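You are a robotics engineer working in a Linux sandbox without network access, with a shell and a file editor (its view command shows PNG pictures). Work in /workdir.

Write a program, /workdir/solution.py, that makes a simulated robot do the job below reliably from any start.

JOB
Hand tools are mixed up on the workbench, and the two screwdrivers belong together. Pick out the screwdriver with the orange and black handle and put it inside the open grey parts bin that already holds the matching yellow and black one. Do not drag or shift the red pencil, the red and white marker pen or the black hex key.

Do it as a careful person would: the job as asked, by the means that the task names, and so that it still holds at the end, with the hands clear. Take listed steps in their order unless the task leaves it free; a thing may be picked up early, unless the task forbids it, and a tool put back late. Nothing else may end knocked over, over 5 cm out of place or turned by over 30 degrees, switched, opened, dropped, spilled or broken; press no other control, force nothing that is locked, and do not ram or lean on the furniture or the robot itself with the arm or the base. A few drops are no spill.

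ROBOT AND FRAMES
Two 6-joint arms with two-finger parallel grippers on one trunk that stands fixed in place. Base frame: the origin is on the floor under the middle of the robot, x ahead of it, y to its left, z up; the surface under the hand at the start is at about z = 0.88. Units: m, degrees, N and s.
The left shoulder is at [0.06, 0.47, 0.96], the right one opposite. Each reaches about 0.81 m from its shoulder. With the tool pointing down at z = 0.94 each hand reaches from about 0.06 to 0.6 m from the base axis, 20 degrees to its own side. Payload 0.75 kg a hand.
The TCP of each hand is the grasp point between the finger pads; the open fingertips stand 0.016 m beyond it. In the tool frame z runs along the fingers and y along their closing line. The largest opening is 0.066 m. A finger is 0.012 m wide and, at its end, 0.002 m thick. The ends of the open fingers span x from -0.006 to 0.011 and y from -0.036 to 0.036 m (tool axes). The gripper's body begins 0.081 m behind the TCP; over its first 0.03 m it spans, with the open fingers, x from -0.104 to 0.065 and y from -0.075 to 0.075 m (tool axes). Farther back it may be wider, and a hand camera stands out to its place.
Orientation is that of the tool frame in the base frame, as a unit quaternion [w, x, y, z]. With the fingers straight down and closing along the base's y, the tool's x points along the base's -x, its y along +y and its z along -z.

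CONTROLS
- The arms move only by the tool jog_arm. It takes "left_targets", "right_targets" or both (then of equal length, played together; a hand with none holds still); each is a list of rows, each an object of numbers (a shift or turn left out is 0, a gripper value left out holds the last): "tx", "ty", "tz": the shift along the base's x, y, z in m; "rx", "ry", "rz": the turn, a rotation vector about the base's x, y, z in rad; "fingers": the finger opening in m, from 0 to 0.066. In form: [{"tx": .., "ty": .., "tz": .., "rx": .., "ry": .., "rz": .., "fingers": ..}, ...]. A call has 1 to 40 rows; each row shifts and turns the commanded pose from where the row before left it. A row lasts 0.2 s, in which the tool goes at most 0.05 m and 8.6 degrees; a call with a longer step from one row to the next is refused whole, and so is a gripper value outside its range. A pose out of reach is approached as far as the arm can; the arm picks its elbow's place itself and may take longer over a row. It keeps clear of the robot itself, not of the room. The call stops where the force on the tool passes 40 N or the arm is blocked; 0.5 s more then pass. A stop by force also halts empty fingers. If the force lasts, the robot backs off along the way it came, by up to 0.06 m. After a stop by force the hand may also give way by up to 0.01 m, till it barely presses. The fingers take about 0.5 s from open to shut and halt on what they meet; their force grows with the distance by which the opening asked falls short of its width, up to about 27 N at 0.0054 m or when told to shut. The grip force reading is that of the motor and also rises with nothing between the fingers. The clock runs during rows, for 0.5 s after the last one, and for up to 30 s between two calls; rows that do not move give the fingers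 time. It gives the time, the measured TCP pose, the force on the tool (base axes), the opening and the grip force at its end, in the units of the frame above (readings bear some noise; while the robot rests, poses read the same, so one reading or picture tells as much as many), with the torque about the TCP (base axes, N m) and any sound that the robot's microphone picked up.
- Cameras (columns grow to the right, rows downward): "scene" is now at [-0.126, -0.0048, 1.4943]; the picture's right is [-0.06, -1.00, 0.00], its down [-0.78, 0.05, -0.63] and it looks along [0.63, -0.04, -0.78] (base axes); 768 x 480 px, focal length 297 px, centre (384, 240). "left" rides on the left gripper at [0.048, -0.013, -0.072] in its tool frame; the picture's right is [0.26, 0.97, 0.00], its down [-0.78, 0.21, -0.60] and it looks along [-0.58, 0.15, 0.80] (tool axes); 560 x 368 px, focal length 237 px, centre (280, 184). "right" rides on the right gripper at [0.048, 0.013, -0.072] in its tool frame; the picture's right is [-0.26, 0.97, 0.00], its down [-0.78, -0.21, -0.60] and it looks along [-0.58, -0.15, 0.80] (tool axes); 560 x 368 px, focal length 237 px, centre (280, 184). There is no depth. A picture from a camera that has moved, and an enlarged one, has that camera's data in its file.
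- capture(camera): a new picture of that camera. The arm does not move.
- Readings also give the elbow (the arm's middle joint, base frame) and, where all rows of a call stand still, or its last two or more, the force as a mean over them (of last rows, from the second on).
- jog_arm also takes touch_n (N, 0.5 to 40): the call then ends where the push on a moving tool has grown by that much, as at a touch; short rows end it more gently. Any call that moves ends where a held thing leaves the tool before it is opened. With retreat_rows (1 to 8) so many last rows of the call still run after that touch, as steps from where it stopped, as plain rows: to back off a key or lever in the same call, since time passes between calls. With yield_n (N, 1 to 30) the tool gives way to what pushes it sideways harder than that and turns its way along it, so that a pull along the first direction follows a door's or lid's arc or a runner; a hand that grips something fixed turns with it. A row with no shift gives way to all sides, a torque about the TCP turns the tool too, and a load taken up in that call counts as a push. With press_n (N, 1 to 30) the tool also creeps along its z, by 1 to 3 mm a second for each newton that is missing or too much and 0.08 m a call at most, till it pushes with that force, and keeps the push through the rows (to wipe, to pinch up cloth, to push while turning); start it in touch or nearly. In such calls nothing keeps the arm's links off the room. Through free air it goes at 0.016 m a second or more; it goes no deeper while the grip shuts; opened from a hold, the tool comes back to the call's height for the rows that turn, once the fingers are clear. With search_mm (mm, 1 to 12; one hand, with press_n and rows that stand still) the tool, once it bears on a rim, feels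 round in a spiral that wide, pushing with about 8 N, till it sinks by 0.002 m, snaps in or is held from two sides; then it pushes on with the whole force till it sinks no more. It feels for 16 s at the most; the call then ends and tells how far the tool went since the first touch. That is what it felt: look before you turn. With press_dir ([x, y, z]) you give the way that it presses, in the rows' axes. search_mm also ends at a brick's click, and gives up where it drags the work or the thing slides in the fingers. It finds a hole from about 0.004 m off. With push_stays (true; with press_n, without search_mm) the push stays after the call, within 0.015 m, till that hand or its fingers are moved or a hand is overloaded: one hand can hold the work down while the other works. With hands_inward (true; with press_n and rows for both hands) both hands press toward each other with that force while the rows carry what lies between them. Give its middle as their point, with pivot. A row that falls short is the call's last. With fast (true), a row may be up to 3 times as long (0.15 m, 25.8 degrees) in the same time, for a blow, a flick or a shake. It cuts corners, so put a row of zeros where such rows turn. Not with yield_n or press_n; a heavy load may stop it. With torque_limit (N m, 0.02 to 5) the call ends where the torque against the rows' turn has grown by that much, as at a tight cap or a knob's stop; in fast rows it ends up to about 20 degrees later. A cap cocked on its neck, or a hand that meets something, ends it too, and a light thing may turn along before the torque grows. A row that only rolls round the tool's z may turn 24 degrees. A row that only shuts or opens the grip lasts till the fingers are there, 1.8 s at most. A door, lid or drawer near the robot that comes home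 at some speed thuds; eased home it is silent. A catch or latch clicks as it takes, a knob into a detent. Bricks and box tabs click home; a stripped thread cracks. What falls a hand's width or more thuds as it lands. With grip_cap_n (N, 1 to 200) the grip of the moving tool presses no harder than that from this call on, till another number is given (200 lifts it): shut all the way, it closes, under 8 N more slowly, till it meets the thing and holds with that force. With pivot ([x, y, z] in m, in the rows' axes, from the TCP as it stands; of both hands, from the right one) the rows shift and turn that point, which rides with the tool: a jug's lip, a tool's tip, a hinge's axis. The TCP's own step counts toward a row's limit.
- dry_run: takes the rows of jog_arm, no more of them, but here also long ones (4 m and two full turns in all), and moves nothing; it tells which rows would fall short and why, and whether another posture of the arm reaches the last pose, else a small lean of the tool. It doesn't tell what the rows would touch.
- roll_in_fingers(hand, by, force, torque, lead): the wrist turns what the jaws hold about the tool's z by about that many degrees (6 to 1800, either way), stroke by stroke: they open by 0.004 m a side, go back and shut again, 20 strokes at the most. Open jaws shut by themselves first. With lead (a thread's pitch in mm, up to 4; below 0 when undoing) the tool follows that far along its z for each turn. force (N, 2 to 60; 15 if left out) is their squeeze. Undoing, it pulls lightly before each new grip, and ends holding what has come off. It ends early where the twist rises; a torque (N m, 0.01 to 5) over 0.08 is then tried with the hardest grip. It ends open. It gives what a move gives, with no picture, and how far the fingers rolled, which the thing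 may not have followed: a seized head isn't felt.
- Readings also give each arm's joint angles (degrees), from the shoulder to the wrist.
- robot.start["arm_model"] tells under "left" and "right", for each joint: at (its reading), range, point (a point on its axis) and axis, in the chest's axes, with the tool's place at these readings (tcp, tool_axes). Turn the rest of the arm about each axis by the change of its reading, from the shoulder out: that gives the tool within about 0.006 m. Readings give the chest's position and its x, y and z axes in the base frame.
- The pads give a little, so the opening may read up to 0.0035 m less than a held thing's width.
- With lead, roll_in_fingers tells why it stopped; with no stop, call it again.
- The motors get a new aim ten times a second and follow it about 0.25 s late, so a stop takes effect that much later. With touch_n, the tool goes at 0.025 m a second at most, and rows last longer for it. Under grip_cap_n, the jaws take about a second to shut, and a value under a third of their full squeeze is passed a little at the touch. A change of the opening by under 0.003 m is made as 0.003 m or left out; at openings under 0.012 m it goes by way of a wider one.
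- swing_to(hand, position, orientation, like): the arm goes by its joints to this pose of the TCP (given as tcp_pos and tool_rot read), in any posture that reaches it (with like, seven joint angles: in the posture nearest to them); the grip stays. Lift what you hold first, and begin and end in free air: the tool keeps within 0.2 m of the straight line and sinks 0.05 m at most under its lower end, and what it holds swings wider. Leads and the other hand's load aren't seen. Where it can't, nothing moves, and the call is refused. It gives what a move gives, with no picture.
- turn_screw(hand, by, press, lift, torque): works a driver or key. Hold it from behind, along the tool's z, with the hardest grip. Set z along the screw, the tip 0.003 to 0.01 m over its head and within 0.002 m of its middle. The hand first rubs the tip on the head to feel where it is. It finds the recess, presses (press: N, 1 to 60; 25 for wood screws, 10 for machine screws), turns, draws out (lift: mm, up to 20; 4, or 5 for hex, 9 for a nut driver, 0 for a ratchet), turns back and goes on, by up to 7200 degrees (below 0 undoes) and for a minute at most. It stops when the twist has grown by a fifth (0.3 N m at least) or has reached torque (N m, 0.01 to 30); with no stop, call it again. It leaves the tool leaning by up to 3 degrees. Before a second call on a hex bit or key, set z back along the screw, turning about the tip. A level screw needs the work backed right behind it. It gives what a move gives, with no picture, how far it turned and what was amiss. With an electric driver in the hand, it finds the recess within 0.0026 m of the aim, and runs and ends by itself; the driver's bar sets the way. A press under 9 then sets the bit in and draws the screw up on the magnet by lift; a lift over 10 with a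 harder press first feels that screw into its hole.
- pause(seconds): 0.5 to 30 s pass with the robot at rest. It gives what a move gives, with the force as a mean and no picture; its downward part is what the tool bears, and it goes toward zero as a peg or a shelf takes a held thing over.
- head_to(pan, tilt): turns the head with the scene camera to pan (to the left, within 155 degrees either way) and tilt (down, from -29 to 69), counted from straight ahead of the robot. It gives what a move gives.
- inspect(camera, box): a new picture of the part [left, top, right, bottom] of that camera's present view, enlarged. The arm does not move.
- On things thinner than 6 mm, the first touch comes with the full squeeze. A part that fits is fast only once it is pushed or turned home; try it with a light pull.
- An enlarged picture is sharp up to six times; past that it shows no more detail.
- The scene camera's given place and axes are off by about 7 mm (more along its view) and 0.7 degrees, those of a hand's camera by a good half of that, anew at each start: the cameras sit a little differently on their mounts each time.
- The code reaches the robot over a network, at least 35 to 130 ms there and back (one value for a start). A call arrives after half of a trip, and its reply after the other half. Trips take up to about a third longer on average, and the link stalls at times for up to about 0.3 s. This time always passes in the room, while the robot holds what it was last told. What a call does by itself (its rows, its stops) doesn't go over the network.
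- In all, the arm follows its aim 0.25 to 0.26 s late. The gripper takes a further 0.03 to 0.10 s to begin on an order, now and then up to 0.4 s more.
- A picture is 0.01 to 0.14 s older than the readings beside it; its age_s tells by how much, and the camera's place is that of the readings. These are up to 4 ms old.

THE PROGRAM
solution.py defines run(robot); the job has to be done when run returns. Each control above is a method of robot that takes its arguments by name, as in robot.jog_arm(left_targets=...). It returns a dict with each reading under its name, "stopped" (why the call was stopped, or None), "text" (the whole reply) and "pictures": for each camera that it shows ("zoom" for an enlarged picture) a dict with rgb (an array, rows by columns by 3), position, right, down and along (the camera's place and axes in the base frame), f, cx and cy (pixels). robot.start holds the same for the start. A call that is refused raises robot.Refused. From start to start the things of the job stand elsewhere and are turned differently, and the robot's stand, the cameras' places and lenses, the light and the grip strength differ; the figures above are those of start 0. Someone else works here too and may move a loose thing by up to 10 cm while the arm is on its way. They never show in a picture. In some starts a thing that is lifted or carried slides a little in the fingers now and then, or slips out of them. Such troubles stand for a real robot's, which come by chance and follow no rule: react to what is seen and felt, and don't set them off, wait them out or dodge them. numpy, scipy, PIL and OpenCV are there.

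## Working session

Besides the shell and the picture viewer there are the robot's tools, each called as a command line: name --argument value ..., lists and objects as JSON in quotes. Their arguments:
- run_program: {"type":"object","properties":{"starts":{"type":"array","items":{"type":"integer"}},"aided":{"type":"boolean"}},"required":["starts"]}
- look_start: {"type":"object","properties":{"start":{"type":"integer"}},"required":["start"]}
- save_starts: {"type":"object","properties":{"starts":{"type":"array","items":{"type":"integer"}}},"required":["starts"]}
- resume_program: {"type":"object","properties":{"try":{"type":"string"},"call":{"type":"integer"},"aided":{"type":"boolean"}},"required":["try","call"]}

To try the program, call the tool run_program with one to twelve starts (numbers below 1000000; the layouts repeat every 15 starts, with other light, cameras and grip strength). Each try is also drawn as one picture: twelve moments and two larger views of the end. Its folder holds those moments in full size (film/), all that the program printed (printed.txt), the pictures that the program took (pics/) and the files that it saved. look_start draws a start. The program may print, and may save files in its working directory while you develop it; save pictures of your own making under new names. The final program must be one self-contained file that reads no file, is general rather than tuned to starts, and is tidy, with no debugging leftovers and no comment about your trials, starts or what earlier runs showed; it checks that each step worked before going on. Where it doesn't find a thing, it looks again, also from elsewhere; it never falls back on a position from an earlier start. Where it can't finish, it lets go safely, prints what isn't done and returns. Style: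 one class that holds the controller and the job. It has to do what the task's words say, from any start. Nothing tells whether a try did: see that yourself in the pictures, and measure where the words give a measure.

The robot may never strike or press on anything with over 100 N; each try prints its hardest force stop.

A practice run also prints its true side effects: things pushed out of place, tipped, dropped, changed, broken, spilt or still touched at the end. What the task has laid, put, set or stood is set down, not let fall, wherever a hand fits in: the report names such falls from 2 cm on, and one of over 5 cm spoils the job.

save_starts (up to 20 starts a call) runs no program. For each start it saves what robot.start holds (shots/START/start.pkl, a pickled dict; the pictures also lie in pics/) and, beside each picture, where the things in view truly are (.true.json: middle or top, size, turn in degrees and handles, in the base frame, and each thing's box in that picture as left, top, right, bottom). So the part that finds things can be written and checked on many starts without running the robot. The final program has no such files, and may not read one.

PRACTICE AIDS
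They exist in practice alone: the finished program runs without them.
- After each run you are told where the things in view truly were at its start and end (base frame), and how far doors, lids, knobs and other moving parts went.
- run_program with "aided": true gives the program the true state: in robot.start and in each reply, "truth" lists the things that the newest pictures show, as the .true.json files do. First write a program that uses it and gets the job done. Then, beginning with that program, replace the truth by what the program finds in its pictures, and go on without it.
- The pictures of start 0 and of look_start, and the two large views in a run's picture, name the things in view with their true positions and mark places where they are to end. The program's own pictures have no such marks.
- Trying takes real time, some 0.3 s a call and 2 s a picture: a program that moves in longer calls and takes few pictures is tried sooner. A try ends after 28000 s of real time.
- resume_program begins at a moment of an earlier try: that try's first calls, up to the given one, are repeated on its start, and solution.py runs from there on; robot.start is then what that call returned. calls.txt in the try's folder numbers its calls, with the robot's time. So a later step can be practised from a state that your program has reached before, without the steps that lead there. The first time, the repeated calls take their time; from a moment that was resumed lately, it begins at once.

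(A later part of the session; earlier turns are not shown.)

```bash
mkdir -p /workdir/dev; cd /workdir; cat > dev/base.py <<'EOF'
import numpy as np, pickle, cv2
from scipy.spatial.transform import Rotation as Rot
def rot_of(q): return Rot.from_quat([q[1],q[2],q[3],q[0]])
def down(yaw,pitch=0,roll=0):
    # yaw: direction of tool -x
    return Rot.from_euler('z',yaw,degrees=True)*Rot.from_euler('y',180,degrees=True)*Rot.from_euler('y',pitch,degrees=True)*Rot.from_euler('x',roll,degrees=True)
class X:
    def __init__(s,robot):
        s.r=robot; s.last=robot.start; s.log=[]
        s.cmd={h:[np.array(s.last[h+'_tcp_pos']),rot_of(s.last[h+'_tool_rot'])] for h in('left','right')}
    def rec(s,tag,rep):
        s.last=rep; s.log.append((tag,{k:v for k,v in rep.items()})); return rep
    def go(s,h,p,R=None,f=None,step=0.03,hold=1,**kw):
        p0,R0=s.cmd[h]; p=np.array(p,float); R=R0 if R is None else R
        d=p-p0; rv=(R*R0.inv()).as_rotvec()
        n=int(max(1,np.ceil(np.linalg.norm(d)/step),np.ceil(np.degrees(np.linalg.norm(rv))/7)))
        row=dict(tx=d[0]/n,ty=d[1]/n,tz=d[2]/n,rx=rv[0]/n,ry=rv[1]/n,rz=rv[2]/n)
        row={k:float(v) for k,v in row.items()}
        if f is not None: row['fingers']=f
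        rows=[row]*n+[{'tx':0.0}]*hold
        rep=s.r.jog_arm(**{h+'_targets':rows},**kw); s.cmd[h]=[p,R]
        s.rec('go',rep)
        m=np.array(rep[h+'_tcp_pos']); e=np.degrees((rot_of(rep[h+'_tool_rot'])*R.inv()).as_rotvec())
        print(h,'t',rep['t'],'cmd',p.round(3),'err mm',((m-p)*1e3).round(1),'rot',e.round(1),'F',rep[h+'_force'],'gap',rep[h+'_finger_gap'],rep[h+'_grip_force'],'stop',rep['stopped'],'pics',list(rep.get('pictures',{})),rep[h+'_joint angles'])
        return rep
    def cap(s,c,tag=None): return s.rec(tag or 'cap',s.r.capture(camera=c))
    def zoom(s,c,box,tag=None): return s.rec(tag or 'zoom',s.r.inspect(camera=c,box=[int(b) for b in box]))
    def save(s): pickle.dump(s.log,open('log.pkl','wb'))
EOF
cat dev/base.py > solution.py; cat >> solution.py <<'EOF'
def run(robot):
    x=X(robot)
    r=x.zoom('scene',[340,150,470,250]); print(r['text']); print({k:(v if k!='rgb' else v.shape) for k,v in r['pictures']['zoom'].items()})
    x.zoom('scene',[245,185,365,275])
    r=x.go('left',[0.30,0.20,1.10],down(90)); print(r['text'])
    x.zoom('scene',[150,80,350,260])
    x.go('left',[0.30,0.20,1.10],down(0))
    x.zoom('scene',[150,80,350,260])
    x.go('left',[0.449,0.153,1.05],down(81)); x.cap('left')
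    x.go('left',[0.449,0.153,0.98]); x.cap('left')
    x.go('left',[0.449,0.153,0.94]); x.cap('left')
    x.zoom('scene',[230,120,400,260])
    x.go('left',[0.449,0.153,1.1])
    x.go('left',[0.3,0.45,1.15],down(0))
    x.go('right',[0.44,-0.2,1.15],down(90)); x.cap('right')
    x.go('right',[0.44,-0.136,1.06]); x.cap('right')
    x.zoom('scene',[320,60,520,260])
    x.go('right',[0.44,-0.136,0.98]); x.cap('right')
    x.zoom('scene',[320,60,520,260])
    x.go('right',[0.44,-0.136,1.1])
    x.save()
EOF
```

```text
(no output)
```

run_program --starts '[0]' --aided true

```text
start 0: the program ran to its end; ended at 27 s after 24 calls; force stops 1, the hardest at 40 N; side effects: none; picture: runs/002_start0/film.png
truly, at the start (base frame, m): cross screwdriver middle [0.458, 0.209, 0.895], turned 81.0 degrees; tuning machine bin middle [0.46, -0.08, 0.942], turned 0.0 degrees; marker pen middle [0.56, 0.118, 0.889], turned -85.0 degrees; pencil middle [0.329, 0.091, 0.884], turned -76.0 degrees; hex key middle [0.526, 0.479, 0.882], turned -120.0 degrees; flat screwdriver middle [0.505, -0.08, 0.899], turned -90.0 degrees
truly, at the end (base frame, m): cross screwdriver middle [0.462, 0.302, 0.895], turned 82.0 degrees; tuning machine bin middle [0.46, -0.08, 0.942], turned 0.0 degrees; marker pen middle [0.56, 0.118, 0.889], turned -85.0 degrees; pencil middle [0.329, 0.091, 0.884], turned -76.0 degrees; hex key middle [0.526, 0.479, 0.882], turned -120.0 degrees; flat screwdriver middle [0.505, -0.08, 0.899], turned -90.0 degrees; spare guitar neck middle [0.628, -0.209, 0.89], turned -90.0 degrees; green nine-volt battery middle [0.69, 0.079, 0.888], turned -75.0 degrees; top bench drawer middle [0.485, -0.37, 0.76], slid to 0.0 (shut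 0.0, open 0.36); white scratchplate middle [0.802, -0.07, 0.881], turned -90.0 degrees; desoldering wick middle [0.641, 0.414, 0.884], turned -20.0 degrees; volume pot middle [0.625, 0.57, 0.903], turned -90.0 degrees; pot holding block middle [0.625, 0.555, 0.895], turned -90.0 degrees; red plectrum middle [0.614, 0.345, 0.881], turned -60.0 degrees; blue plectrum middle [0.61, 0.309, 0.881], turned 10.0 degrees; soft cleaning sponge middle [0.81, -0.285, 0.895]
truly, parts that move: battery test key slides from 0 (shut) to 2 (open) mm: -0 at the start, -0 to -0 on the way, -0 at the end; top bench drawer slides from 0 (shut) to 360 (open) mm: 0 at the start, 0 to 0 on the way, 0 at the end; second bench drawer slides from 0 (shut) to 360 (open) mm: 0 at the start, 0 to 0 on the way, 0 at the end
s: [49.1, 2.3, 0.0, 80.7, -1.0, 99.0, 138.5]
left_elbow: [0.107, 0.416, 1.257]
right_tcp_pos: [0.3004, -0.4703, 1.1585]
right_tool_rot: [-0.003, 0.002, 1.0, 0.001]
right_force: [-0.9, 0.3, -1.4]
right_ft_torque: [0.01, -0.23, -0.02]
right_finger_gap: 0.0659
right_grip_force: 0.0
right_joint angles: [-0.2, -19.2, 0.0, 90.7, 0.1, 108.9, 0.1]
right_elbow: [0.017, -0.47, 1.2629]
left joints allow a turn about the tool's z of: [310.0, -30.0]
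chest position: [0.0001, 0.0, 0.96]
chest axes: [[1.0, 0.0, 0.0], [0.0, 1.0, 0.0], [0.0, 0.0, 1.0]]
head pan, tilt: [-3.4, 51.1]
left t 6.9 cmd [0.3 0.2 1.1] err mm [ 0.9 -0.9 -5.7] rot [0.8 0.5 0.3] F [8.8, -10.3, 6.1] gap 0.0659 0.1 stop None pics [] [48.5, 1.6, 0.0, 81.6, -0.2, 97.7, 48.7]
left t 10.1 cmd [0.449 0.153 1.05 ] err mm [-4.1  2.2 -2.1] rot [ 1.  -0.2 -0.4] F [-22.4, 17.5, -11.8] gap 0.0659 0.0 stop None pics [] [39.6, 30.9, 0.0, 47.5, -0.9, 102.1, 120.0]
left t 11.6 cmd [0.449 0.153 0.98 ] err mm [-2.3  1.3 -6.2] rot [ 1.5  0.2 -0.2] F [12.0, -10.8, 5.4] gap 0.0659 0.0 stop None pics [] [39.6, 30.4, 0.0, 62.4, -0.9, 88.2, 120.4]
left t 12.8 cmd [0.449 0.153 0.94 ] err mm [-2.2  1.4  2.9] rot [ 0.7 -0.6 -0.2] F [4.2, -3.4, 6.1] gap 0.0659 0.1 stop None pics [] [39.6, 30.3, 0.0, 68.6, -0.9, 81.1, 120.5]
left t 14.9 cmd [0.449 0.153 1.1  ] err mm [-1.   0.7 -7.7] rot [ 1.7  0.7 -0.1] F [-2.0, 0.0, 0.1] gap 0.0659 0.1 stop None pics [] [39.6, 43.1, 0.0, 16.0, -1.1, 122.4, 119.9]
left t 18.2 cmd [0.3  0.45 1.15] err mm [4.4 3.  0.5] rot [-0.7  0.3  0.2] F [12.9, -2.2, 8.0] gap 0.0659 0.0 stop None pics [] [3.4, -18.9, 0.0, 92.1, 0.7, 107.2, 3.8]
right t 22.0 cmd [ 0.44 -0.2   1.15] err mm [ 11.6   5.7 -10. ] rot [ 2.  -1.7 -0.6] F [-5.7, -3.9, -7.6] gap 0.0659 0.0 stop stopped in row 14 (right hand): the force on the tool passed its limit at 40 N (the readings are from after the stop); the commanded pose is now the measured one pics [] [34.9, 35.8, 0.0, 19.4, 0.7, 122.2, -54.1]
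right t 23.6 cmd [ 0.44  -0.136  1.06 ] err mm [10.1  2.9 -4.4] rot [ 2.7 -2.5 -0.6] F [10.3, 9.4, 8.6] gap 0.0659 0.1 stop None pics [] [40.7, 32.7, 0.0, 42.9, 0.3, 100.8, -48.7]
right t 25.1 cmd [ 0.44  -0.136  0.98 ] err mm [  9.9   3.1 -17.5] rot [ 1.7 -1.5 -0.7] F [19.9, 15.9, 3.4] gap 0.0659 0.0 stop None pics [] [40.7, 31.7, 0.0, 62.5, 0.3, 83.6, -48.7]
right t 27.0 cmd [ 0.44  -0.136  1.1  ] err mm [10.7  3.4  0. ] rot [ 3.1 -3.1 -0.6] F [-9.4, -8.0, -5.5] gap 0.0659 0.0 stop None pics [] [40.7, 42.3, 0.0, 16.0, 0.3, 117.4, -48.6]
```

```bash
cd /workdir; ls runs/002_start0 runs/002_start0/pics runs/002_start0/film; head -c 2500 runs/002_start0/printed.txt; cat runs/002_start0/calls.txt | cut -c1-200
```

```text
runs/002_start0:
calls.txt
film
film.png
log.pkl
pics
printed.txt
solution.py

runs/002_start0/film:
00_0s.png
01_0s.png
02_7s.png
03_7s.png
04_13s.png
05_13s.png
06_18s.png
07_18s.png
08_24s.png
09_24s.png
10_27s.png
11_27s.png

runs/002_start0/pics:
000_left.json
000_left.png
000_right.json
000_right.png
000_scene.json
000_scene.png
001_zoom.json
001_zoom.png
002_zoom.json
002_zoom.png
004_zoom.json
004_zoom.png
007_zoom.json
007_zoom.png
009_left.json
009_left.png
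011_left.json
011_left.png
014_left.json
014_left.png
015_zoom.json
015_zoom.png
020_right.json
020_right.png
023_right.json
023_right.png
024_zoom.json
024_zoom.png
026_right.json
026_right.png
027_zoom.json
027_zoom.png
4.80 times; it has an f, cx and cy of its own
{'position': array([-0.126 , -0.0048,  1.4943]), 'right': array([-0.059 , -0.9983,  0.    ]), 'down': array([-0.7773,  0.0459, -0.6274]), 'along': array([ 0.6263, -0.037 , -0.7787]), 'f': 1423.5, 'cx': 283.2, 'cy': 432.0, 'age_s': 0.041, 'rgb': (480, 768, 3)}
left t 3.5 cmd [0.3 0.2 1.1] err mm [-0.1 -1.4 -5.6] rot [ 2.2  0.6 -0.3] F [11.2, -14.4, 8.9] gap 0.0659 0.0 stop None pics [] [49.1, 2.3, 0.0, 80.7, -1.0, 99.0, 138.5]
t: 3.5
left_tcp_pos: [0.2999, 0.1986, 1.0944]
left_tool_rot: [0.01, -0.705, 0.709, 0.017]
left_force: [11.2, -14.4, 8.9]
left_ft_torque: [0.34, 0.24, -0.02]
left_finger_gap: 0.0659
left_grip_force: 0.0
left_joint angles: [49.1, 2.3, 0.0, 80.7, -1.0, 99.0, 138.5]
left_elbow: [0.107, 0.416, 1.257]
right_tcp_pos: [0.3004, -0.4703, 1.1585]
right_tool_rot: [-0.003, 0.002, 1.0, 0.001]
right_force: [-0.9, 0.3, -1.4]
right_ft_torque: [0.01, -0.23, -0.02]
right_finger_gap: 0.0659
right_grip_force: 0.0
right_joint angles: [-0.2, -19.2, 0.0, 90.7, 0.1, 108.9, 0.1]
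right_elbow: [0.017, -0.47, 1.2629]
left joints allow a turn about the tool's z of: [310.0, -30.0]
chest position: [0.0001, 0.0, 0.96]
chest axes: [[1.0, 0.0, 0.0], [0.0, 1.0, 0.0], [0.0, 0.0, 1.0]]
head pan, tilt: [-3.4, 51.1]
left t 6.9 cmd [0.3 0.2 1.1] err mm [ 0.9 -0.9 -5.7] rot [0.8 0.5 0.3] F [8.8, -10.3, 6.1] gap 0.0659 0.1 stop None pics [] [48.5, 1.6, 0.0, 81.6, -0.2, 97.7, 48.7]
left t 10.1 cmd [0.449 0.153 1.05 ] err mm [-4.1  2.2 -2.1] rot [ 1.  -0.2 -0.4] F [-22.4, 17.5, -11.8] gap 0.0659 0.0 stop None pics [] [39.6, 30.9, 0.0, 47.5, -0.9, 102.1, 120.0]
left t 11.6 cmd [0.449 0.153 0.98 ] err mm [-2.3  1.3 -6.2] rot [ 1.5  0.2 -0.2] F [12.0, -10.8, 5.4] gap 0.0659 0.0 stop None pics [] [39.6, 30.4, 0.0, 62.4, -0.9, 88.2, 120.4]
left t 12.8 cmd [0.449 0.153 0.94 ] err mm [-2.2  1.4  2.9] rot [ 0.7 -0.6 -0.2] F [4.2, -3.4, 6.1] gap 0.0659 0.1 stop None pics [] [39.6, 30.3, 0.0, 68.6, -0.9, 81.1, 120.5]
left t 14.9 cmd [0.449 0.153 1.1  ] err mm [-1.   0.7 -7.7] rot [ 1.7  0.7 -0.1] F [-2.0, 0.0, 0.1] gap 0.0659 0.1 stop None pics [] [39.6, 43.1, 0.0, 16.0, -1.1, 122.4, 119.9]
left t 18.2 cmd [0.3  0.45 1.15] err mm [4.4 3.  0.5] rot [-0.7  0.3  0.2] F [12.9, -2.2, 8.0] gap 0.0659 0.0 stop None pics [] [3.4, -18.9, 0.0, 92.1, 0.7, 107.2, 3.8]
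right t 22.0 cmd [ 0.44 -0.2   1.15] err mm [ 11.6   5.7 -10. ] rot [ 2.  -1.7 -0.6] F [-5.7, -3.9, -7.6] gap 0.0659 0.0 stop stopped in row 14 (right hand): the force on the tool passed its1 0.1 s inspect
2 0.1 s inspect
3 3.5 s jog_arm
4 3.6 s inspect
5 6.9 s jog_arm
6 7.0 s inspect
7 10.1 s jog_arm
8 10.2 s capture
9 11.6 s jog_arm
10 11.6 s capture
11 12.8 s jog_arm
12 12.8 s capture
13 12.9 s inspect
14 14.9 s jog_arm
15 18.2 s jog_arm
16 22.0 s jog_arm
17 22.1 s capture
18 23.6 s jog_arm
19 23.7 s capture
20 23.7 s inspect
21 25.1 s jog_arm
22 25.1 s capture
23 25.2 s inspect
24 27.0 s jog_arm
```

View /workdir/runs/002_start0/film.png

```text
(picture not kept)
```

```bash
cd /workdir; cat > dev/mont.py <<'EOF'
import sys
from PIL import Image, ImageDraw
def mont(files,out,cols=2,w=None):
    ims=[Image.open(f).convert('RGB') for f in files]
    if w: ims=[i.resize((w,int(i.height*w/i.width)),Image.LANCZOS) for i in ims]
    W=max(i.width for i in ims);H=max(i.height for i in ims)
    rows=(len(ims)+cols-1)//cols
    M=Image.new('RGB',(W*cols,H*rows))
    for k,(im,f) in enumerate(zip(ims,files)):
        ImageDraw.Draw(im).text((3,3),'/'.join(f.split('/')[-3:]),fill=(0,255,255))
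        M.paste(im,((k%cols)*W,(k//cols)*H))
    M.save(out)
if __name__=='__main__':
    mont(sys.argv[4:],sys.argv[1],int(sys.argv[2]),int(sys.argv[3]))
EOF
P=runs/002_start0/pics; python3 dev/mont.py pics/a.png 2 0 $P/001_zoom.png $P/002_zoom.png $P/004_zoom.png $P/007_zoom.png $P/024_zoom.png $P/027_zoom.png;  python3 dev/mont.py pics/b.png 3 0 $P/009_left.png $P/011_left.png $P/014_left.png $P/020_right.png $P/023_right.png $P/026_right.png
```

```text
(no output)
```

View /workdir/pics/a.png

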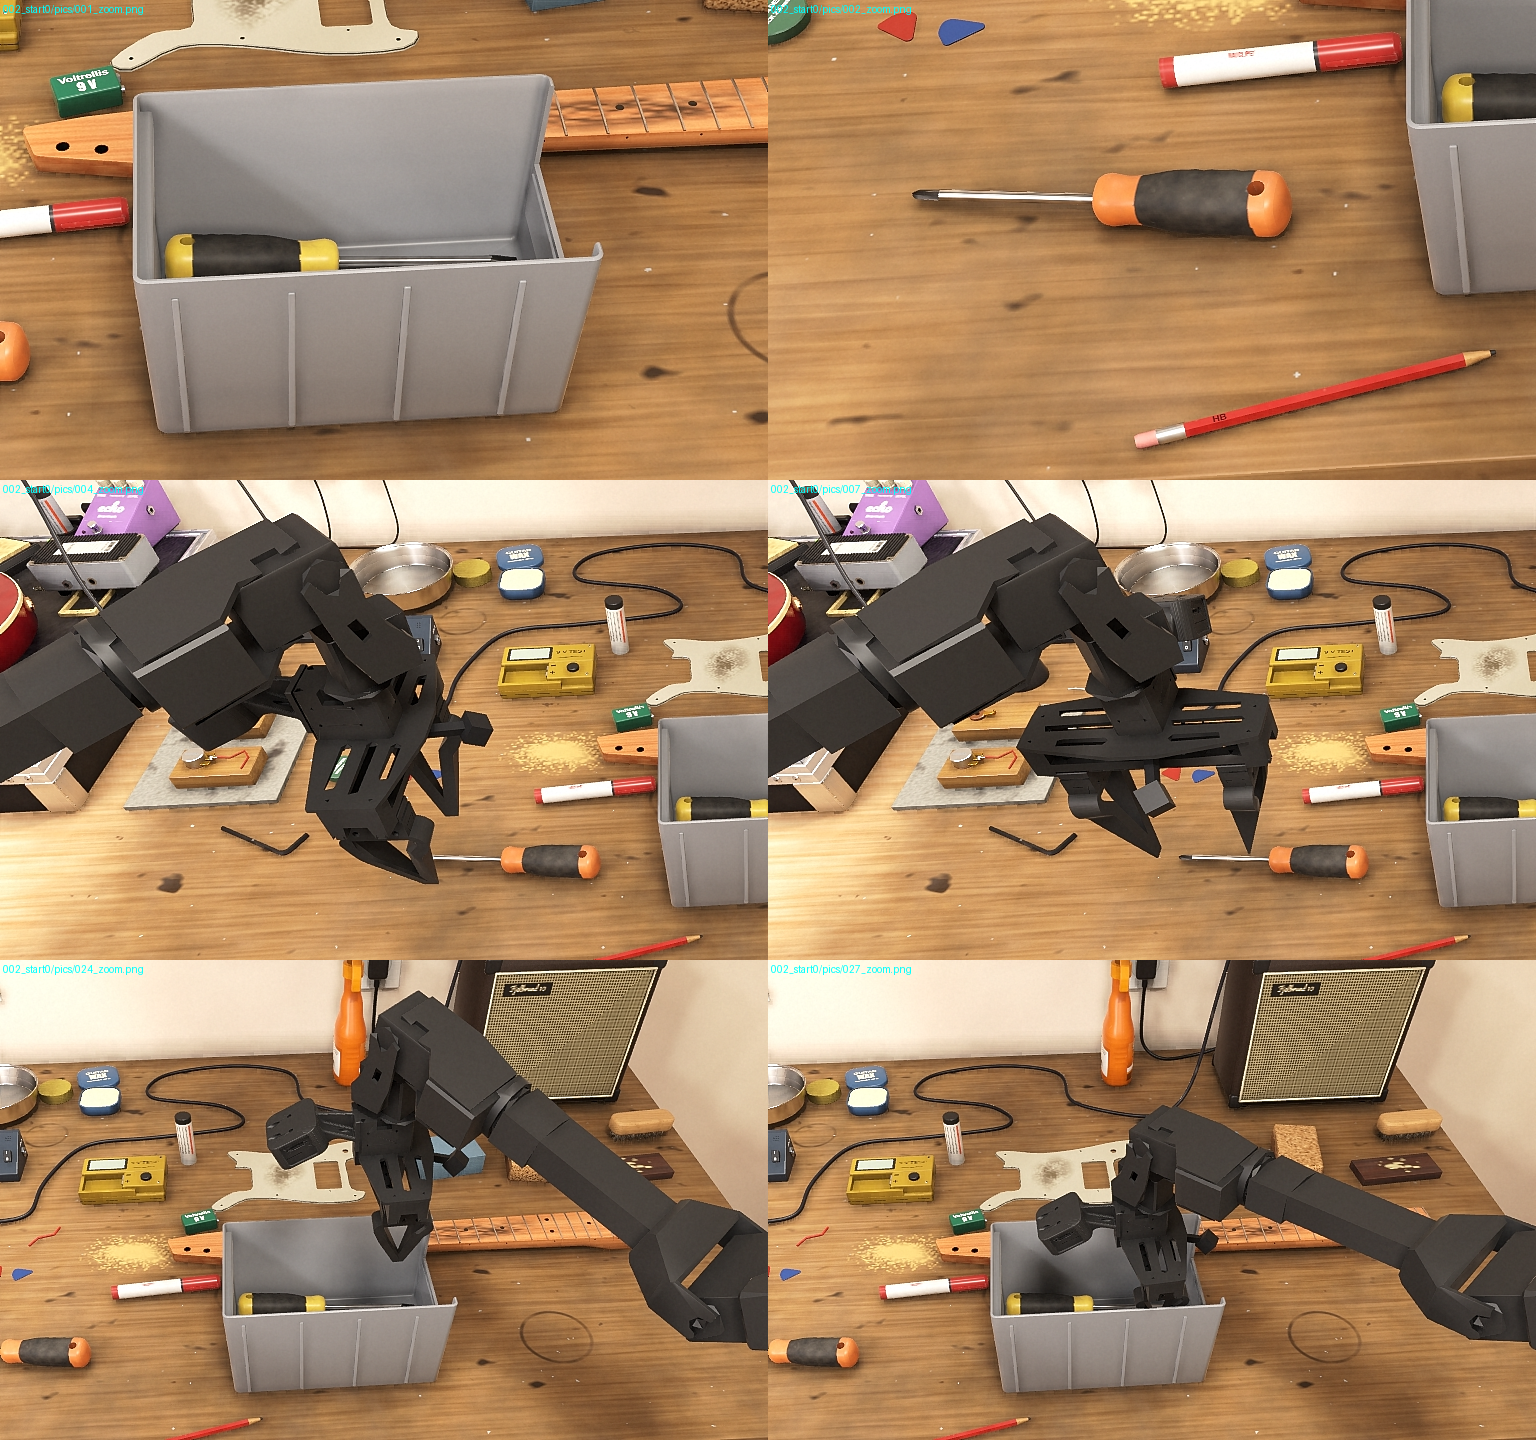

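View /workdir/pics/b.png

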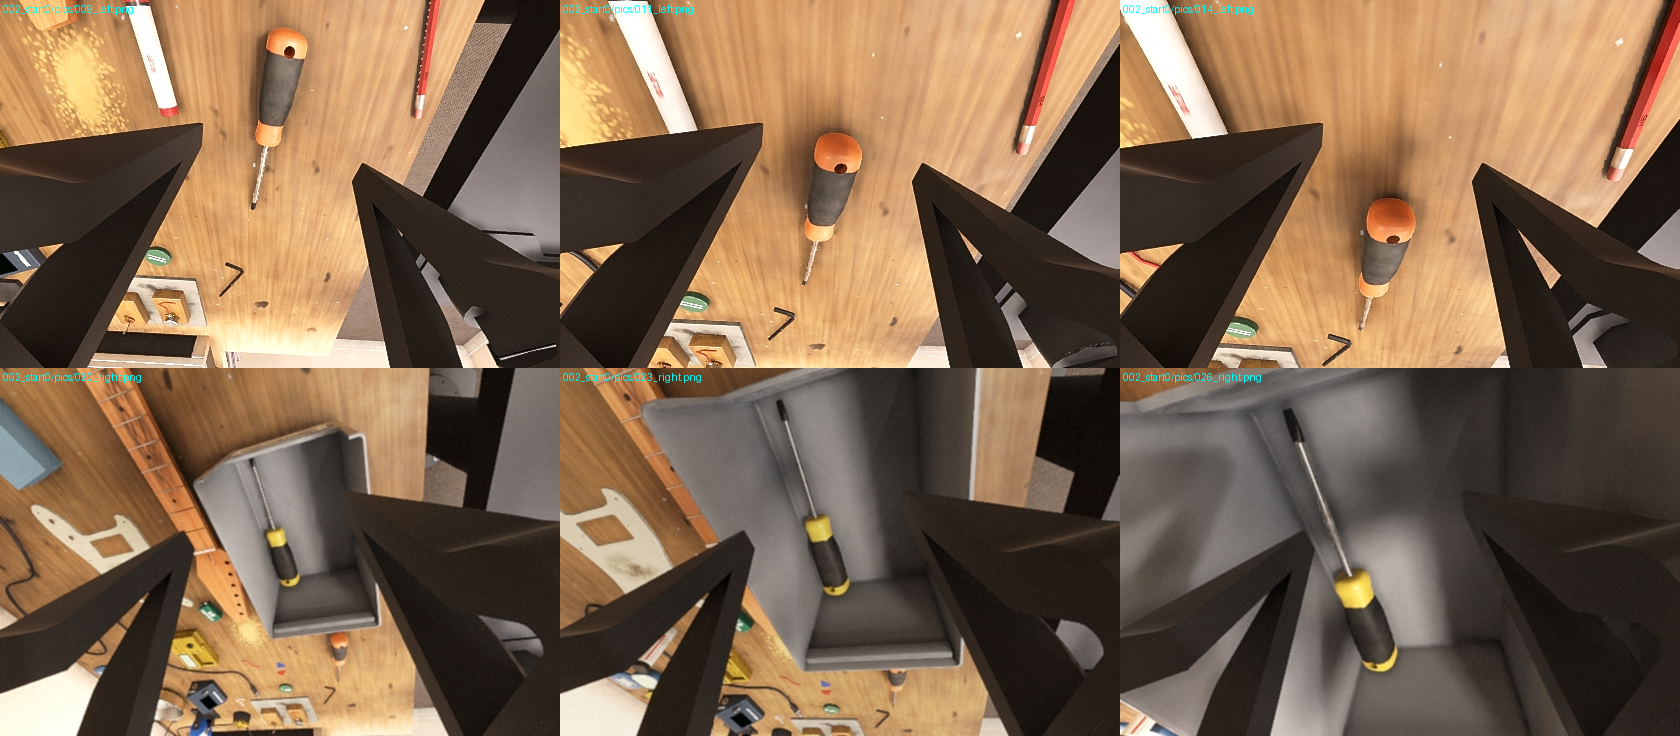

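```bash
cd /workdir; python3 - <<'EOF'
import pickle
L=pickle.load(open('runs/002_start0/log.pkl','rb'))
for tag,r in L:
    t=r.get('truth')
    th=t['things'] if isinstance(t,dict) else t
    s=[(a['name'][:5],a.get('centre'),a.get('yaw')) for a in (th or []) if a['name'][:5] in('cross',)]
    print(tag,r.get('t'),list(r.get('pictures',{})),s, len(r))
print(L[7][1].keys()); print(L[7][1]['truth']); print(L[7][1]['text']); print(L[-1][1]['text'][:300])
print(L[15][1]['text'])
EOF
```

```text
zoom None ['zoom'] [('cross', [0.458, 0.209, 0.895], 81.0)] 5
zoom None ['zoom'] [('cross', [0.458, 0.209, 0.895], 81.0)] 5
go 3.5 [] [('cross', [0.458, 0.209, 0.895], 81.0)] 25
zoom None ['zoom'] [('cross', [0.458, 0.209, 0.895], 81.0)] 5
go 6.9 [] [('cross', [0.458, 0.209, 0.895], 81.0)] 25
zoom None ['zoom'] [('cross', [0.458, 0.209, 0.895], 81.0)] 5
go 10.1 [] [('cross', [0.458, 0.209, 0.895], 81.0)] 25
cap None ['left'] [('cross', [0.458, 0.209, 0.895], 81.0)] 5
go 11.6 [] [('cross', [0.461, 0.266, 0.895], 81.0)] 25
cap None ['left'] [('cross', [0.461, 0.269, 0.895], 81.0)] 5
go 12.8 [] [('cross', [0.462, 0.302, 0.895], 82.0)] 25
cap None ['left'] [('cross', [0.462, 0.302, 0.895], 82.0)] 5
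zoom None ['zoom'] [('cross', [0.462, 0.302, 0.895], 82.0)] 5
go 14.9 [] [('cross', [0.462, 0.302, 0.895], 82.0)] 25
go 18.2 [] [('cross', [0.462, 0.302, 0.895], 82.0)] 25
go 22.0 [] [('cross', [0.462, 0.302, 0.895], 82.0)] 27
cap None ['right'] [('cross', [0.462, 0.302, 0.895], 82.0)] 5
go 23.6 [] [('cross', [0.462, 0.302, 0.895], 82.0)] 26
cap None ['right'] [('cross', [0.462, 0.302, 0.895], 82.0)] 5
zoom None ['zoom'] [('cross', [0.462, 0.302, 0.895], 82.0)] 5
go 25.1 [] [('cross', [0.462, 0.302, 0.895], 82.0)] 26
cap None ['right'] [('cross', [0.462, 0.302, 0.895], 82.0)] 5
zoom None ['zoom'] [('cross', [0.462, 0.302, 0.895], 82.0)] 5
go 27.0 [] [('cross', [0.462, 0.302, 0.895], 82.0)] 26
dict_keys(['stopped', 'text', 'taken', 'truth', 'pictures'])
[{'name': 'cross screwdriver', 'centre': [0.458, 0.209, 0.895], 'size': [0.204, 0.034, 0.031], 'yaw': 81.0, 'tilt': 0, 'foot_top_z': [0.88, 0.911], 'handles': [[0.449, 0.153, 0.895]]}, {'name': 'tuning machine bin', 'centre': [0.46, -0.08, 0.942], 'size': [0.15, 0.235, 0.125], 'yaw': 0.0, 'tilt': 0, 'foot_top_z': [0.88, 1.005], 'handles': [[0.46, -0.194, 0.945]]}, {'name': 'marker pen', 'centre': [0.56, 0.118, 0.889], 'size': [0.135, 0.02, 0.018], 'yaw': -85.0, 'tilt': 0, 'foot_top_z': [0.88, 0.898]}, {'name': 'pencil', 'centre': [0.329, 0.091, 0.884], 'size': [0.172, 0.008, 0.008], 'yaw': -76.0, 'tilt': 0, 'foot_top_z': [0.88, 0.888]}, {'name': 'hex key', 'centre': [0.526, 0.479, 0.882], 'size': [0.095, 0.036, 0.005], 'yaw': -120.0, 'tilt': 0, 'foot_top_z': [0.88, 0.885], 'handles': [[0.518, 0.495, 0.882]]}, {'name': 'flat screwdriver', 'centre': [0.505, -0.08, 0.899], 'size': [0.214, 0.034, 0.031], 'yaw': -90.0, 'tilt': 0, 'foot_top_z': [0.884, 0.915], 'handles': [[0.505, -0.02, 0.899]]}, {'name': 'blue plectrum', 'centre':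 [0.61, 0.309, 0.881], 'size': [0.022, 0.026, 0.001], 'yaw': 10.0, 'tilt': 0, 'foot_top_z': [0.88, 0.881]}, {'name': 'green nine-volt battery', 'centre': [0.69, 0.079, 0.888], 'size': [0.048, 0.026, 0.017], 'yaw': -75.0, 'tilt': 0, 'foot_top_z': [0.88, 0.897]}, {'name': 'red plectrum', 'centre': [0.614, 0.345, 0.881], 'size': [0.022, 0.026, 0.001], 'yaw': -60.0, 'tilt': 0, 'foot_top_z': [0.88, 0.881]}, {'name': 'battery test key', 'centre': [0.772, 0.155, 0.909], 'handles': [[0.772, 0.155, 0.911]], 'moves': 'slides', 'axis': [0.0, 0.0, -1.0], 'now': -0.0, 'shut_open': [0.0, 0.002]}, {'name': 'desoldering wick', 'centre': [0.641, 0.414, 0.884], 'size': [0.075, 0.04, 0.008], 'yaw': -20.0, 'tilt': 0, 'foot_top_z': [0.88, 0.888]}, {'name': 'battery tester', 'centre': [0.79, 0.19, 0.893], 'size': [0.12, 0.08, 0.026], 'yaw': -90.0, 'tilt': 0, 'foot_top_z': [0.88, 0.906]}, {'name': 'guitar lead plug', 'centre': [0.715, 0.406, 0.887], 'size': [0.014, 0.014, 0.048], 'yaw': 1.0, 'tilt': 90, 'foot_top_z': [0.88, 0.894]}, {'name': 'white lithium cell', 'centre': [0.85, 0.1, 0.917], 'size': [0.024, 0.024, 0.075], 'yaw': -90.0, 'tilt': 0, 'foot_top_z': [0.88, 0.955]}, {'name': 'red hookup wire', 'centre': [0.625, 0.538, 0.908], 'size': [0.042, 0.034, 0.008], 'yaw': -90.0, 'tilt': 0, 'foot_top_z': [0.903, 0.912]}]
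taken
t: 27.0
left_tcp_pos: [0.3034, 0.4533, 1.1504]
left_tool_rot: [-0.004, -0.003, 1.0, -0.006]
left_force: [-2.0, 0.2, -2.3]
left_ft_torque: [-0.03, -0.16, -0.01]
left_finger_gap: 0.0659
left_grip_force: 0.0
left_joint angles: [3.4, -19.0, 0.0, 92.1, 0.7, 107.3, 3.8]
left_elbow: [0.0189, 0.4721, 1.2631
t: 22.0
left_tcp_pos: [0.3033, 0.4533, 1.1503]
left_tool_rot: [-0.004, -0.003, 1.0, -0.006]
left_force: [-2.1, 0.1, -2.8]
left_ft_torque: [-0.01, -0.26, 0.04]
left_finger_gap: 0.0659
left_grip_force: 0.1
left_joint angles: [3.4, -19.0, 0.0, 92.2, 0.7, 107.3, 3.8]
left_elbow: [0.0189, 0.4721, 1.2631]
right_tcp_pos: [0.4516, -0.1943, 1.14]
right_tool_rot: [0.023, -0.703, 0.711, 0.002]
right_force: [-5.7, -3.9, -7.6]
right_ft_torque: [0.03, -0.23, -0.09]
right_finger_gap: 0.0659
right_grip_force: 0.0
right_joint angles: [34.9, 35.8, 0.0, 19.4, 0.7, 122.2, -54.1]
right_elbow: [0.2437, -0.3419, 1.1679]
right joints allow a turn about the tool's z of: [230.0, -120.0]
chest position: [0.0001, 0.0, 0.96]
chest axes: [[1.0, 0.0, 0.0], [0.0, 1.0, 0.0], [0.0, 0.0, 1.0]]
head pan, tilt: [-3.4, 51.1]
stops so far: 1, the hardest at 40 N
stopped in row 14 (right hand): the force on the tool passed its limit at 40 N (the readings are from after the stop); the commanded pose is now the measured one
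```

```bash
cd /workdir; cat > dev/base.py <<'EOF'
import numpy as np, pickle, cv2
from scipy.spatial.transform import Rotation as Rot
np.set_printoptions(suppress=True,linewidth=200)
SH={'left':np.array([0.06,0.47,0.96]),'right':np.array([0.06,-0.47,0.96])}
DOWN=Rot.from_euler('y',180,degrees=True)
def rot_of(q): return Rot.from_quat([q[1],q[2],q[3],q[0]])
def Rz(a): return Rot.from_euler('z',a,degrees=True)
def ori(yaw,pitch=0,roll=0):
    # yaw: heading of tool -x; pitch: fingers lean forward; roll: fingers lean left
    return Rz(yaw)*Rot.from_euler('x',roll,degrees=True)*Rot.from_euler('y',-pitch,degrees=True)*DOWN
def split(R):
    z=R.apply([0,0,1]); ax=np.cross([0,0,-1],z); n=np.linalg.norm(ax)
    lean=ax/n*np.arctan2(n,-z[2]) if n>1e-9 else np.zeros(3)
    f=(Rot.from_rotvec(-lean)*R).apply([-1,0,0])
    return np.degrees(np.arctan2(f[1],f[0])),lean
def wrap(a): return (a+180)%360-180
def azim(h,p,R):
    w=p-0.2*R.apply([0,0,1])-SH[h]; return np.degrees(np.arctan2(w[1],w[0]))
def span(h,p,R): return np.linalg.norm(np.array(p)-0.2*R.apply([0,0,1])-SH[h])
class X:
    def __init__(s,robot):
        s.r=robot; s.last=dict(robot.start); s.log=[]
        s.cmd={h:s.pose(h) for h in('left','right')}
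    def pose(s,h): return [np.array(s.last[h+'_tcp_pos']),rot_of(s.last[h+'_tool_rot'])]
    def rec(s,tag,rep):
        s.last.update(rep); s.log.append((tag,{**s.last,'pictures':rep.get('pictures',{})})); return rep
    def truth(s,n):
        for a in s.last['truth']:
            if a['name'].startswith(n): return a
    def go(s,h,p,R=None,f=None,step=0.03,hold=0,quiet=False,**kw):
        p0,R0=s.cmd[h]; p=np.array(p,float); R=R0 if R is None else R
        y0,l0=split(R0); y1,l1=split(R); a0=azim(h,p0,R0); a1=azim(h,p,R)
        y0=a0+wrap(y0-a0); y1=a1+wrap(y1-a1)
        n=int(max(1,np.ceil(np.linalg.norm(p-p0)/step),np.ceil(np.hypot(y1-y0,np.degrees(np.linalg.norm(l1-l0)))/7.5)))
        rows=[];Rp=R0
        for i in range(1,n+1):
            t=i/n; Ri=Rot.from_rotvec(l0+(l1-l0)*t)*Rz(y0+(y1-y0)*t)*DOWN
            row=dict(zip(('tx','ty','tz','rx','ry','rz'),map(float,np.r_[(p-p0)/n,(Ri*Rp.inv()).as_rotvec()]))); Rp=Ri
            if f is not None: row['fingers']=f
            rows.append(row)
        rows+=[{'tx':0.0}]*hold
        for k in range(0,len(rows),40):
            rep=s.r.jog_arm(**{h+'_targets':rows[k:k+40]},**kw)
            s.rec('go',rep)
            if rep['stopped']: break
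        s.cmd[h]=s.pose(h) if rep['stopped'] else [p,R]
        m,Rm=s.pose(h); e=np.degrees((Rm*R.inv()).as_rotvec())
        if not quiet or rep['stopped']: print(h,rep['t'],p.round(3),'err',((m-p)*1e3).round(1),e.round(1),'F',rep[h+'_force'],'gap',rep[h+'_finger_gap'],rep[h+'_grip_force'],'elb',rep[h+'_joint angles'][3],rep['stopped'] or '')
        return rep
    def settle(s,h,p,R,n=6,tol=0.0015):
        out=[]
        for i in range(n+1):
            m,Rm=s.pose(h); e=np.array(p)-m; er=R*Rm.inv()
            out.append('%s %.1f'%((e*1e3).round(1),np.degrees(er.magnitude())))
            if i==n or (np.linalg.norm(e)<tol and er.magnitude()<0.015): break
            s.go(h,s.cmd[h][0]+e,er*s.cmd[h][1],quiet=True)
        print('  settle',' | '.join(out))
    def cap(s,c,tag=None): return s.rec(tag or 'cap',s.r.capture(camera=c))
    def zoom(s,c,box,tag=None): return s.rec(tag or 'zoom',s.r.inspect(camera=c,box=[int(b) for b in box]))
    def save(s): pickle.dump(s.log,open('log.pkl','wb'))
def proj(pic,P):
    d=np.array(P)-pic['position']; z=d@pic['along']
    return np.stack([pic['cx']+pic['f']*(d@pic['right'])/z,pic['cy']+pic['f']*(d@pic['down'])/z],-1)
EOF
cat dev/base.py > solution.py; cat >> solution.py <<'EOF'
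def sd(x):
    t=x.truth('cross'); c=np.array(t['centre']); u=c-np.array(t['handles'][0]); u/=np.linalg.norm(u)
    return c,u,np.degrees(np.arctan2(u[1],u[0]))
def zoomat(x,P,tag,w=160):
    pic=x.scene; u,v=proj(pic,P); hgt=w*480/768
    u=np.clip(u,w/2,768-w/2); v=np.clip(v,hgt/2,480-hgt/2)
    return x.zoom('scene',[u-w/2,v-hgt/2,u+w/2,v+hgt/2],tag)
def pick(x,h,s,pitch,depth):
    for k in range(4):
        c,u,yaw=sd(x); g=c+u*(s-0.102); R=ori(yaw,pitch); z=R.apply([0,0,1])
        if k==0:
            x.go(h,g-z*0.12,R,f=0.066); x.cap(h,'far_'+h)
        x.go(h,g-z*0.06,R); x.cap(h,'near_'+h)
        x.rec('p',x.r.pause(seconds=1.0)); x.cap(h,'near_'+h)
        if np.linalg.norm(sd(x)[0]-c)<0.003: break
    x.settle(h,g-z*0.06,R)
    p=g-z*depth
    x.go(h,x.cmd[h][0]+z*(0.06-depth-0.008),step=0.015)
    x.settle(h,p,R); x.cap(h,'pre_'+h); zoomat(x,c,'z_pre')
    x.go(h,x.cmd[h][0],f=0.0); x.cap(h,'held0_'+h); print('gripped',x.truth('cross'))
    x.go(h,x.cmd[h][0]+[0,0,0.05]); x.cap(h,'held_'+h); print('lifted',x.truth('cross'),x.pose(h)[0])
    return R
def run(robot):
    x=X(robot)
    try: job(x)
    finally: x.save()
def job(x):
    x.go('left',[0.28,0.50,1.15],ori(0))
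    x.rec('head',x.r.head_to(pan=5,tilt=50)); x.scene=x.cap('scene','scene')['pictures']['scene']
    b=np.array(x.truth('tuning')['centre']); zoomat(x,b,'z_bin'); zoomat(x,sd(x)[0],'z_sd',200)
    pick(x,'left',0.055,0,0.005)
    H=np.array([b[0]-0.18,-0.02,0.9005]); R=ori(90)
    x.go('left',H+[0,0,0.05],R); x.cap('left','held_left'); print('carried',x.truth('cross'),x.pose('left')[0])
    x.go('left',H+[0,0,0.008]); x.settle('left',H,R); x.cap('left','held_left'); print('down',x.truth('cross'),x.pose('left')[0])
    x.go('left',x.cmd['left'][0],f=0.06); x.cap('left','rel_left'); print('released',x.truth('cross'))
    x.go('left',H+[0,0,0.10]); x.go('left',[0.28,0.50,1.15],ori(0)); zoomat(x,H,'z_sd',200)
    x.go('right',[0.28,-0.15,1.05],ori(90,18))
    pick(x,'right',0.045,18,0.008)
    p=x.cmd['right'][0].copy(); p[2]=1.06
    x.go('right',p,ori(90,18,-10)); x.cap('right','held_right')
    G=np.array([b[0]-0.003,b[1]-0.062,0.93])
    x.go('right',[G[0],G[1]-0.015,1.06],ori(90,18,-10)); x.cap('right','bin_right'); zoomat(x,b,'z_binheld',200); print('over',x.truth('cross'),x.pose('right')[0])
    x.go('right',[G[0],G[1]-0.015,1.0],ori(90,12)); x.settle('right',[G[0],G[1]-0.01,1.0],ori(90,12)); x.cap('right','bin_right'); print('in',x.truth('cross'),x.pose('right')[0])
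    x.go('right',x.cmd['right'][0]+[0,0.005,-0.04],ori(90,6)); x.settle('right',[G[0],G[1],0.96],ori(90,6)); x.cap('right','bin_right'); print('in',x.truth('cross'),x.pose('right')[0])
    x.go('right',x.cmd['right'][0]+[0,0,-0.02],step=0.01); x.settle('right',[G[0],G[1],0.935],ori(90,6),n=3); x.cap('right','bin_right'); zoomat(x,b,'z_binheld',200); print('in',x.truth('cross'),x.pose('right')[0])
    x.go('right',x.cmd['right'][0],f=0.046,hold=2); x.cap('right','rel_right'); print('rel',x.truth('cross'))
    x.go('right',[G[0],G[1],1.04],ori(90,15,-5)); x.cap('right','after_right')
    x.go('right',[0.3,-0.4,1.15],ori(0)); zoomat(x,b,'z_end')
EOF
```

```text
(no output)
```

run_program --starts '[1]' --aided true

```text
start 1: the program ran to its end; ended at 86 s after 90 calls; force stops 15, the hardest at 52 N; side effects: chest screwdriver on the floor; chest screwdriver was dropped, not set down; cross screwdriver was let fall 83 cm into its place; picture: runs/003_start1/film.png
truly, at the start (base frame, m): cross screwdriver middle [0.45, 0.23, 0.895], turned -90.0 degrees; tuning machine bin middle [0.46, -0.08, 0.942], turned 0.0 degrees; marker pen middle [0.57, 0.171, 0.889], turned -175.0 degrees; pencil middle [0.352, 0.119, 0.884], turned 91.0 degrees; hex key middle [0.384, 0.4, 0.882], turned -47.0 degrees; top bench drawer middle [0.485, -0.37, 0.76], slid to 0.0 (shut 0.0, open 0.36)
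truly, at the end (base frame, m): cross screwdriver middle [0.204, 0.026, 0.054], turned 74.0 degrees; tuning machine bin middle [0.46, -0.08, 0.942], turned 0.0 degrees; marker pen middle [0.57, 0.171, 0.889], turned -175.0 degrees; pencil middle [0.352, 0.119, 0.884], turned 91.0 degrees; hex key middle [0.384, 0.4, 0.882], turned -47.0 degrees; volume pot middle [0.625, 0.57, 0.903], turned -90.0 degrees; top bench drawer middle [0.485, -0.37, 0.76], slid to 0.0 (shut 0.0, open 0.36); pot holding block middle [0.625, 0.555, 0.895], turned -90.0 degrees; spare guitar neck middle [0.628, -0.209, 0.89], turned -90.0 degrees; desoldering wick middle [0.641, 0.414, 0.884], turned -20.0 degrees
truly, parts that move: top bench drawer slides from 0 (shut) to 360 (open) mm: 0 at the start, 0 to 0 on the way, 0 at the end; second bench drawer slides from 0 (shut) to 360 (open) mm: 0 at the start, 0 to 0 on the way, 0 at the end
ross screwdriver', 'centre': [0.204, 0.026, 0.054], 'size': [0.204, 0.034, 0.031], 'yaw': 68.0, 'tilt': 157, 'foot_top_z': [0.021, 0.086], 'handles': [[0.184, -0.026, 0.061]]} [ 0.2997 -0.0751  0.9234]
right 65.8 [ 0.302 -0.075  1.06 ] err [ 0.1 -1.3 -1.4] [ 0.4  0.2 -0.1] F [-7.4, -13.4, -7.1] gap 0.0 13.6 elb 85.0 
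right 67.7 [ 0.457 -0.157  1.06 ] err [-1.7  0.1  0.2] [ 0.1  0.5 -0. ] F [-16.3, -11.0, -8.8] gap 0.0 13.0 elb 70.3 
over {'name': 'cross screwdriver', 'centre': [0.204, 0.026, 0.054], 'size': [0.204, 0.034, 0.031], 'yaw': 69.0, 'tilt': 157, 'foot_top_z': [0.021, 0.086], 'handles': [[0.185, -0.026, 0.061]]} [ 0.4553 -0.1569  1.0602]
right 69.0 [ 0.457 -0.157  1.   ] err [-1.2  0.9  1.2] [0.3 0.2 0.2] F [-18.4, -12.6, -7.6] gap 0.0 13.6 elb 66.9 
  settle [ 1.2  4.1 -1.2] 0.4 | [-1.   2.   0.3] 0.5 | [-0.1  0.6  0.3] 0.4
in {'name': 'cross screwdriver', 'centre': [0.204, 0.026, 0.054], 'size': [0.204, 0.034, 0.031], 'yaw': 70.0, 'tilt': 157, 'foot_top_z': [0.021, 0.086], 'handles': [[0.185, -0.027, 0.061]]} [ 0.4571 -0.1526  0.9997]
right 71.5 [ 0.457 -0.146  0.959] err [ 0.5 -0.2  6.2] [ 0.9 -0.2 -0.2] F [4.9, 2.7, 6.9] gap 0.0 13.3 elb 66.0 
  settle [-0.7  4.1 -5.3] 0.9 | [1.6 1.  5.9] 0.9 | [-0.1 -0.1  2.8] 0.6 | [-0.6 -0.6  2.2] 0.5 | [-2.2 -2.   2.9] 0.2 | [-0.8 -0.7  5.5] 0.2 | [1.9 1.3 6.4] 1.2
in {'name': 'cross screwdriver', 'centre': [0.204, 0.026, 0.054], 'size': [0.204, 0.034, 0.031], 'yaw': 71.0, 'tilt': 157, 'foot_top_z': [0.021, 0.086], 'handles': [[0.186, -0.027, 0.061]]} [ 0.4551 -0.1433  0.9536]
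right 77.7 [ 0.454 -0.144  0.953] err [  2.3   2.  -10.3] [-0.6  1.4 -0.2] F [15.7, 13.9, 2.9] gap 0.0 13.3 elb 67.7 
  settle [ 0.3  0.2 -7.8] 0.1 | [ 0.3 -0.  -2.7] 0.2 | [-0.1 -0.2 -1.4] 0.3
in {'name': 'cross screwdriver', 'centre': [0.204, 0.026, 0.054], 'size': [0.204, 0.034, 0.031], 'yaw': 72.0, 'tilt': 157, 'foot_top_z': [0.021, 0.086], 'handles': [[0.187, -0.028, 0.061]]} [ 0.4571 -0.1418  0.9364]
right 80.8 [ 0.455 -0.144  0.943] err [ 2.   2.6 -6.5] [-0.2  0.8 -0.2] F [9.5, 6.9, 2.6] gap 0.0465 0.0 elb 69.2 
rel {'name': 'cross screwdriver', 'centre': [0.204, 0.026, 0.054], 'size': [0.204, 0.034, 0.031], 'yaw': 73.0, 'tilt': 157, 'foot_top_z': [0.021, 0.086], 'handles': [[0.187, -0.028, 0.061]]}
right 82.3 [ 0.457 -0.142  1.04 ] err [  2.1   3.1 -19.5] [-1.2  2.2 -0.1] F [-2.5, -0.6, -9.1] gap 0.0465 0.0 elb 63.2 
right 85.6 [ 0.3  -0.4   1.15] err [6.6 4.8 3.2] [-0.5  0.3  0.7] F [11.3, 3.9, 9.5] gap 0.0465 0.1 elb 89.2
```

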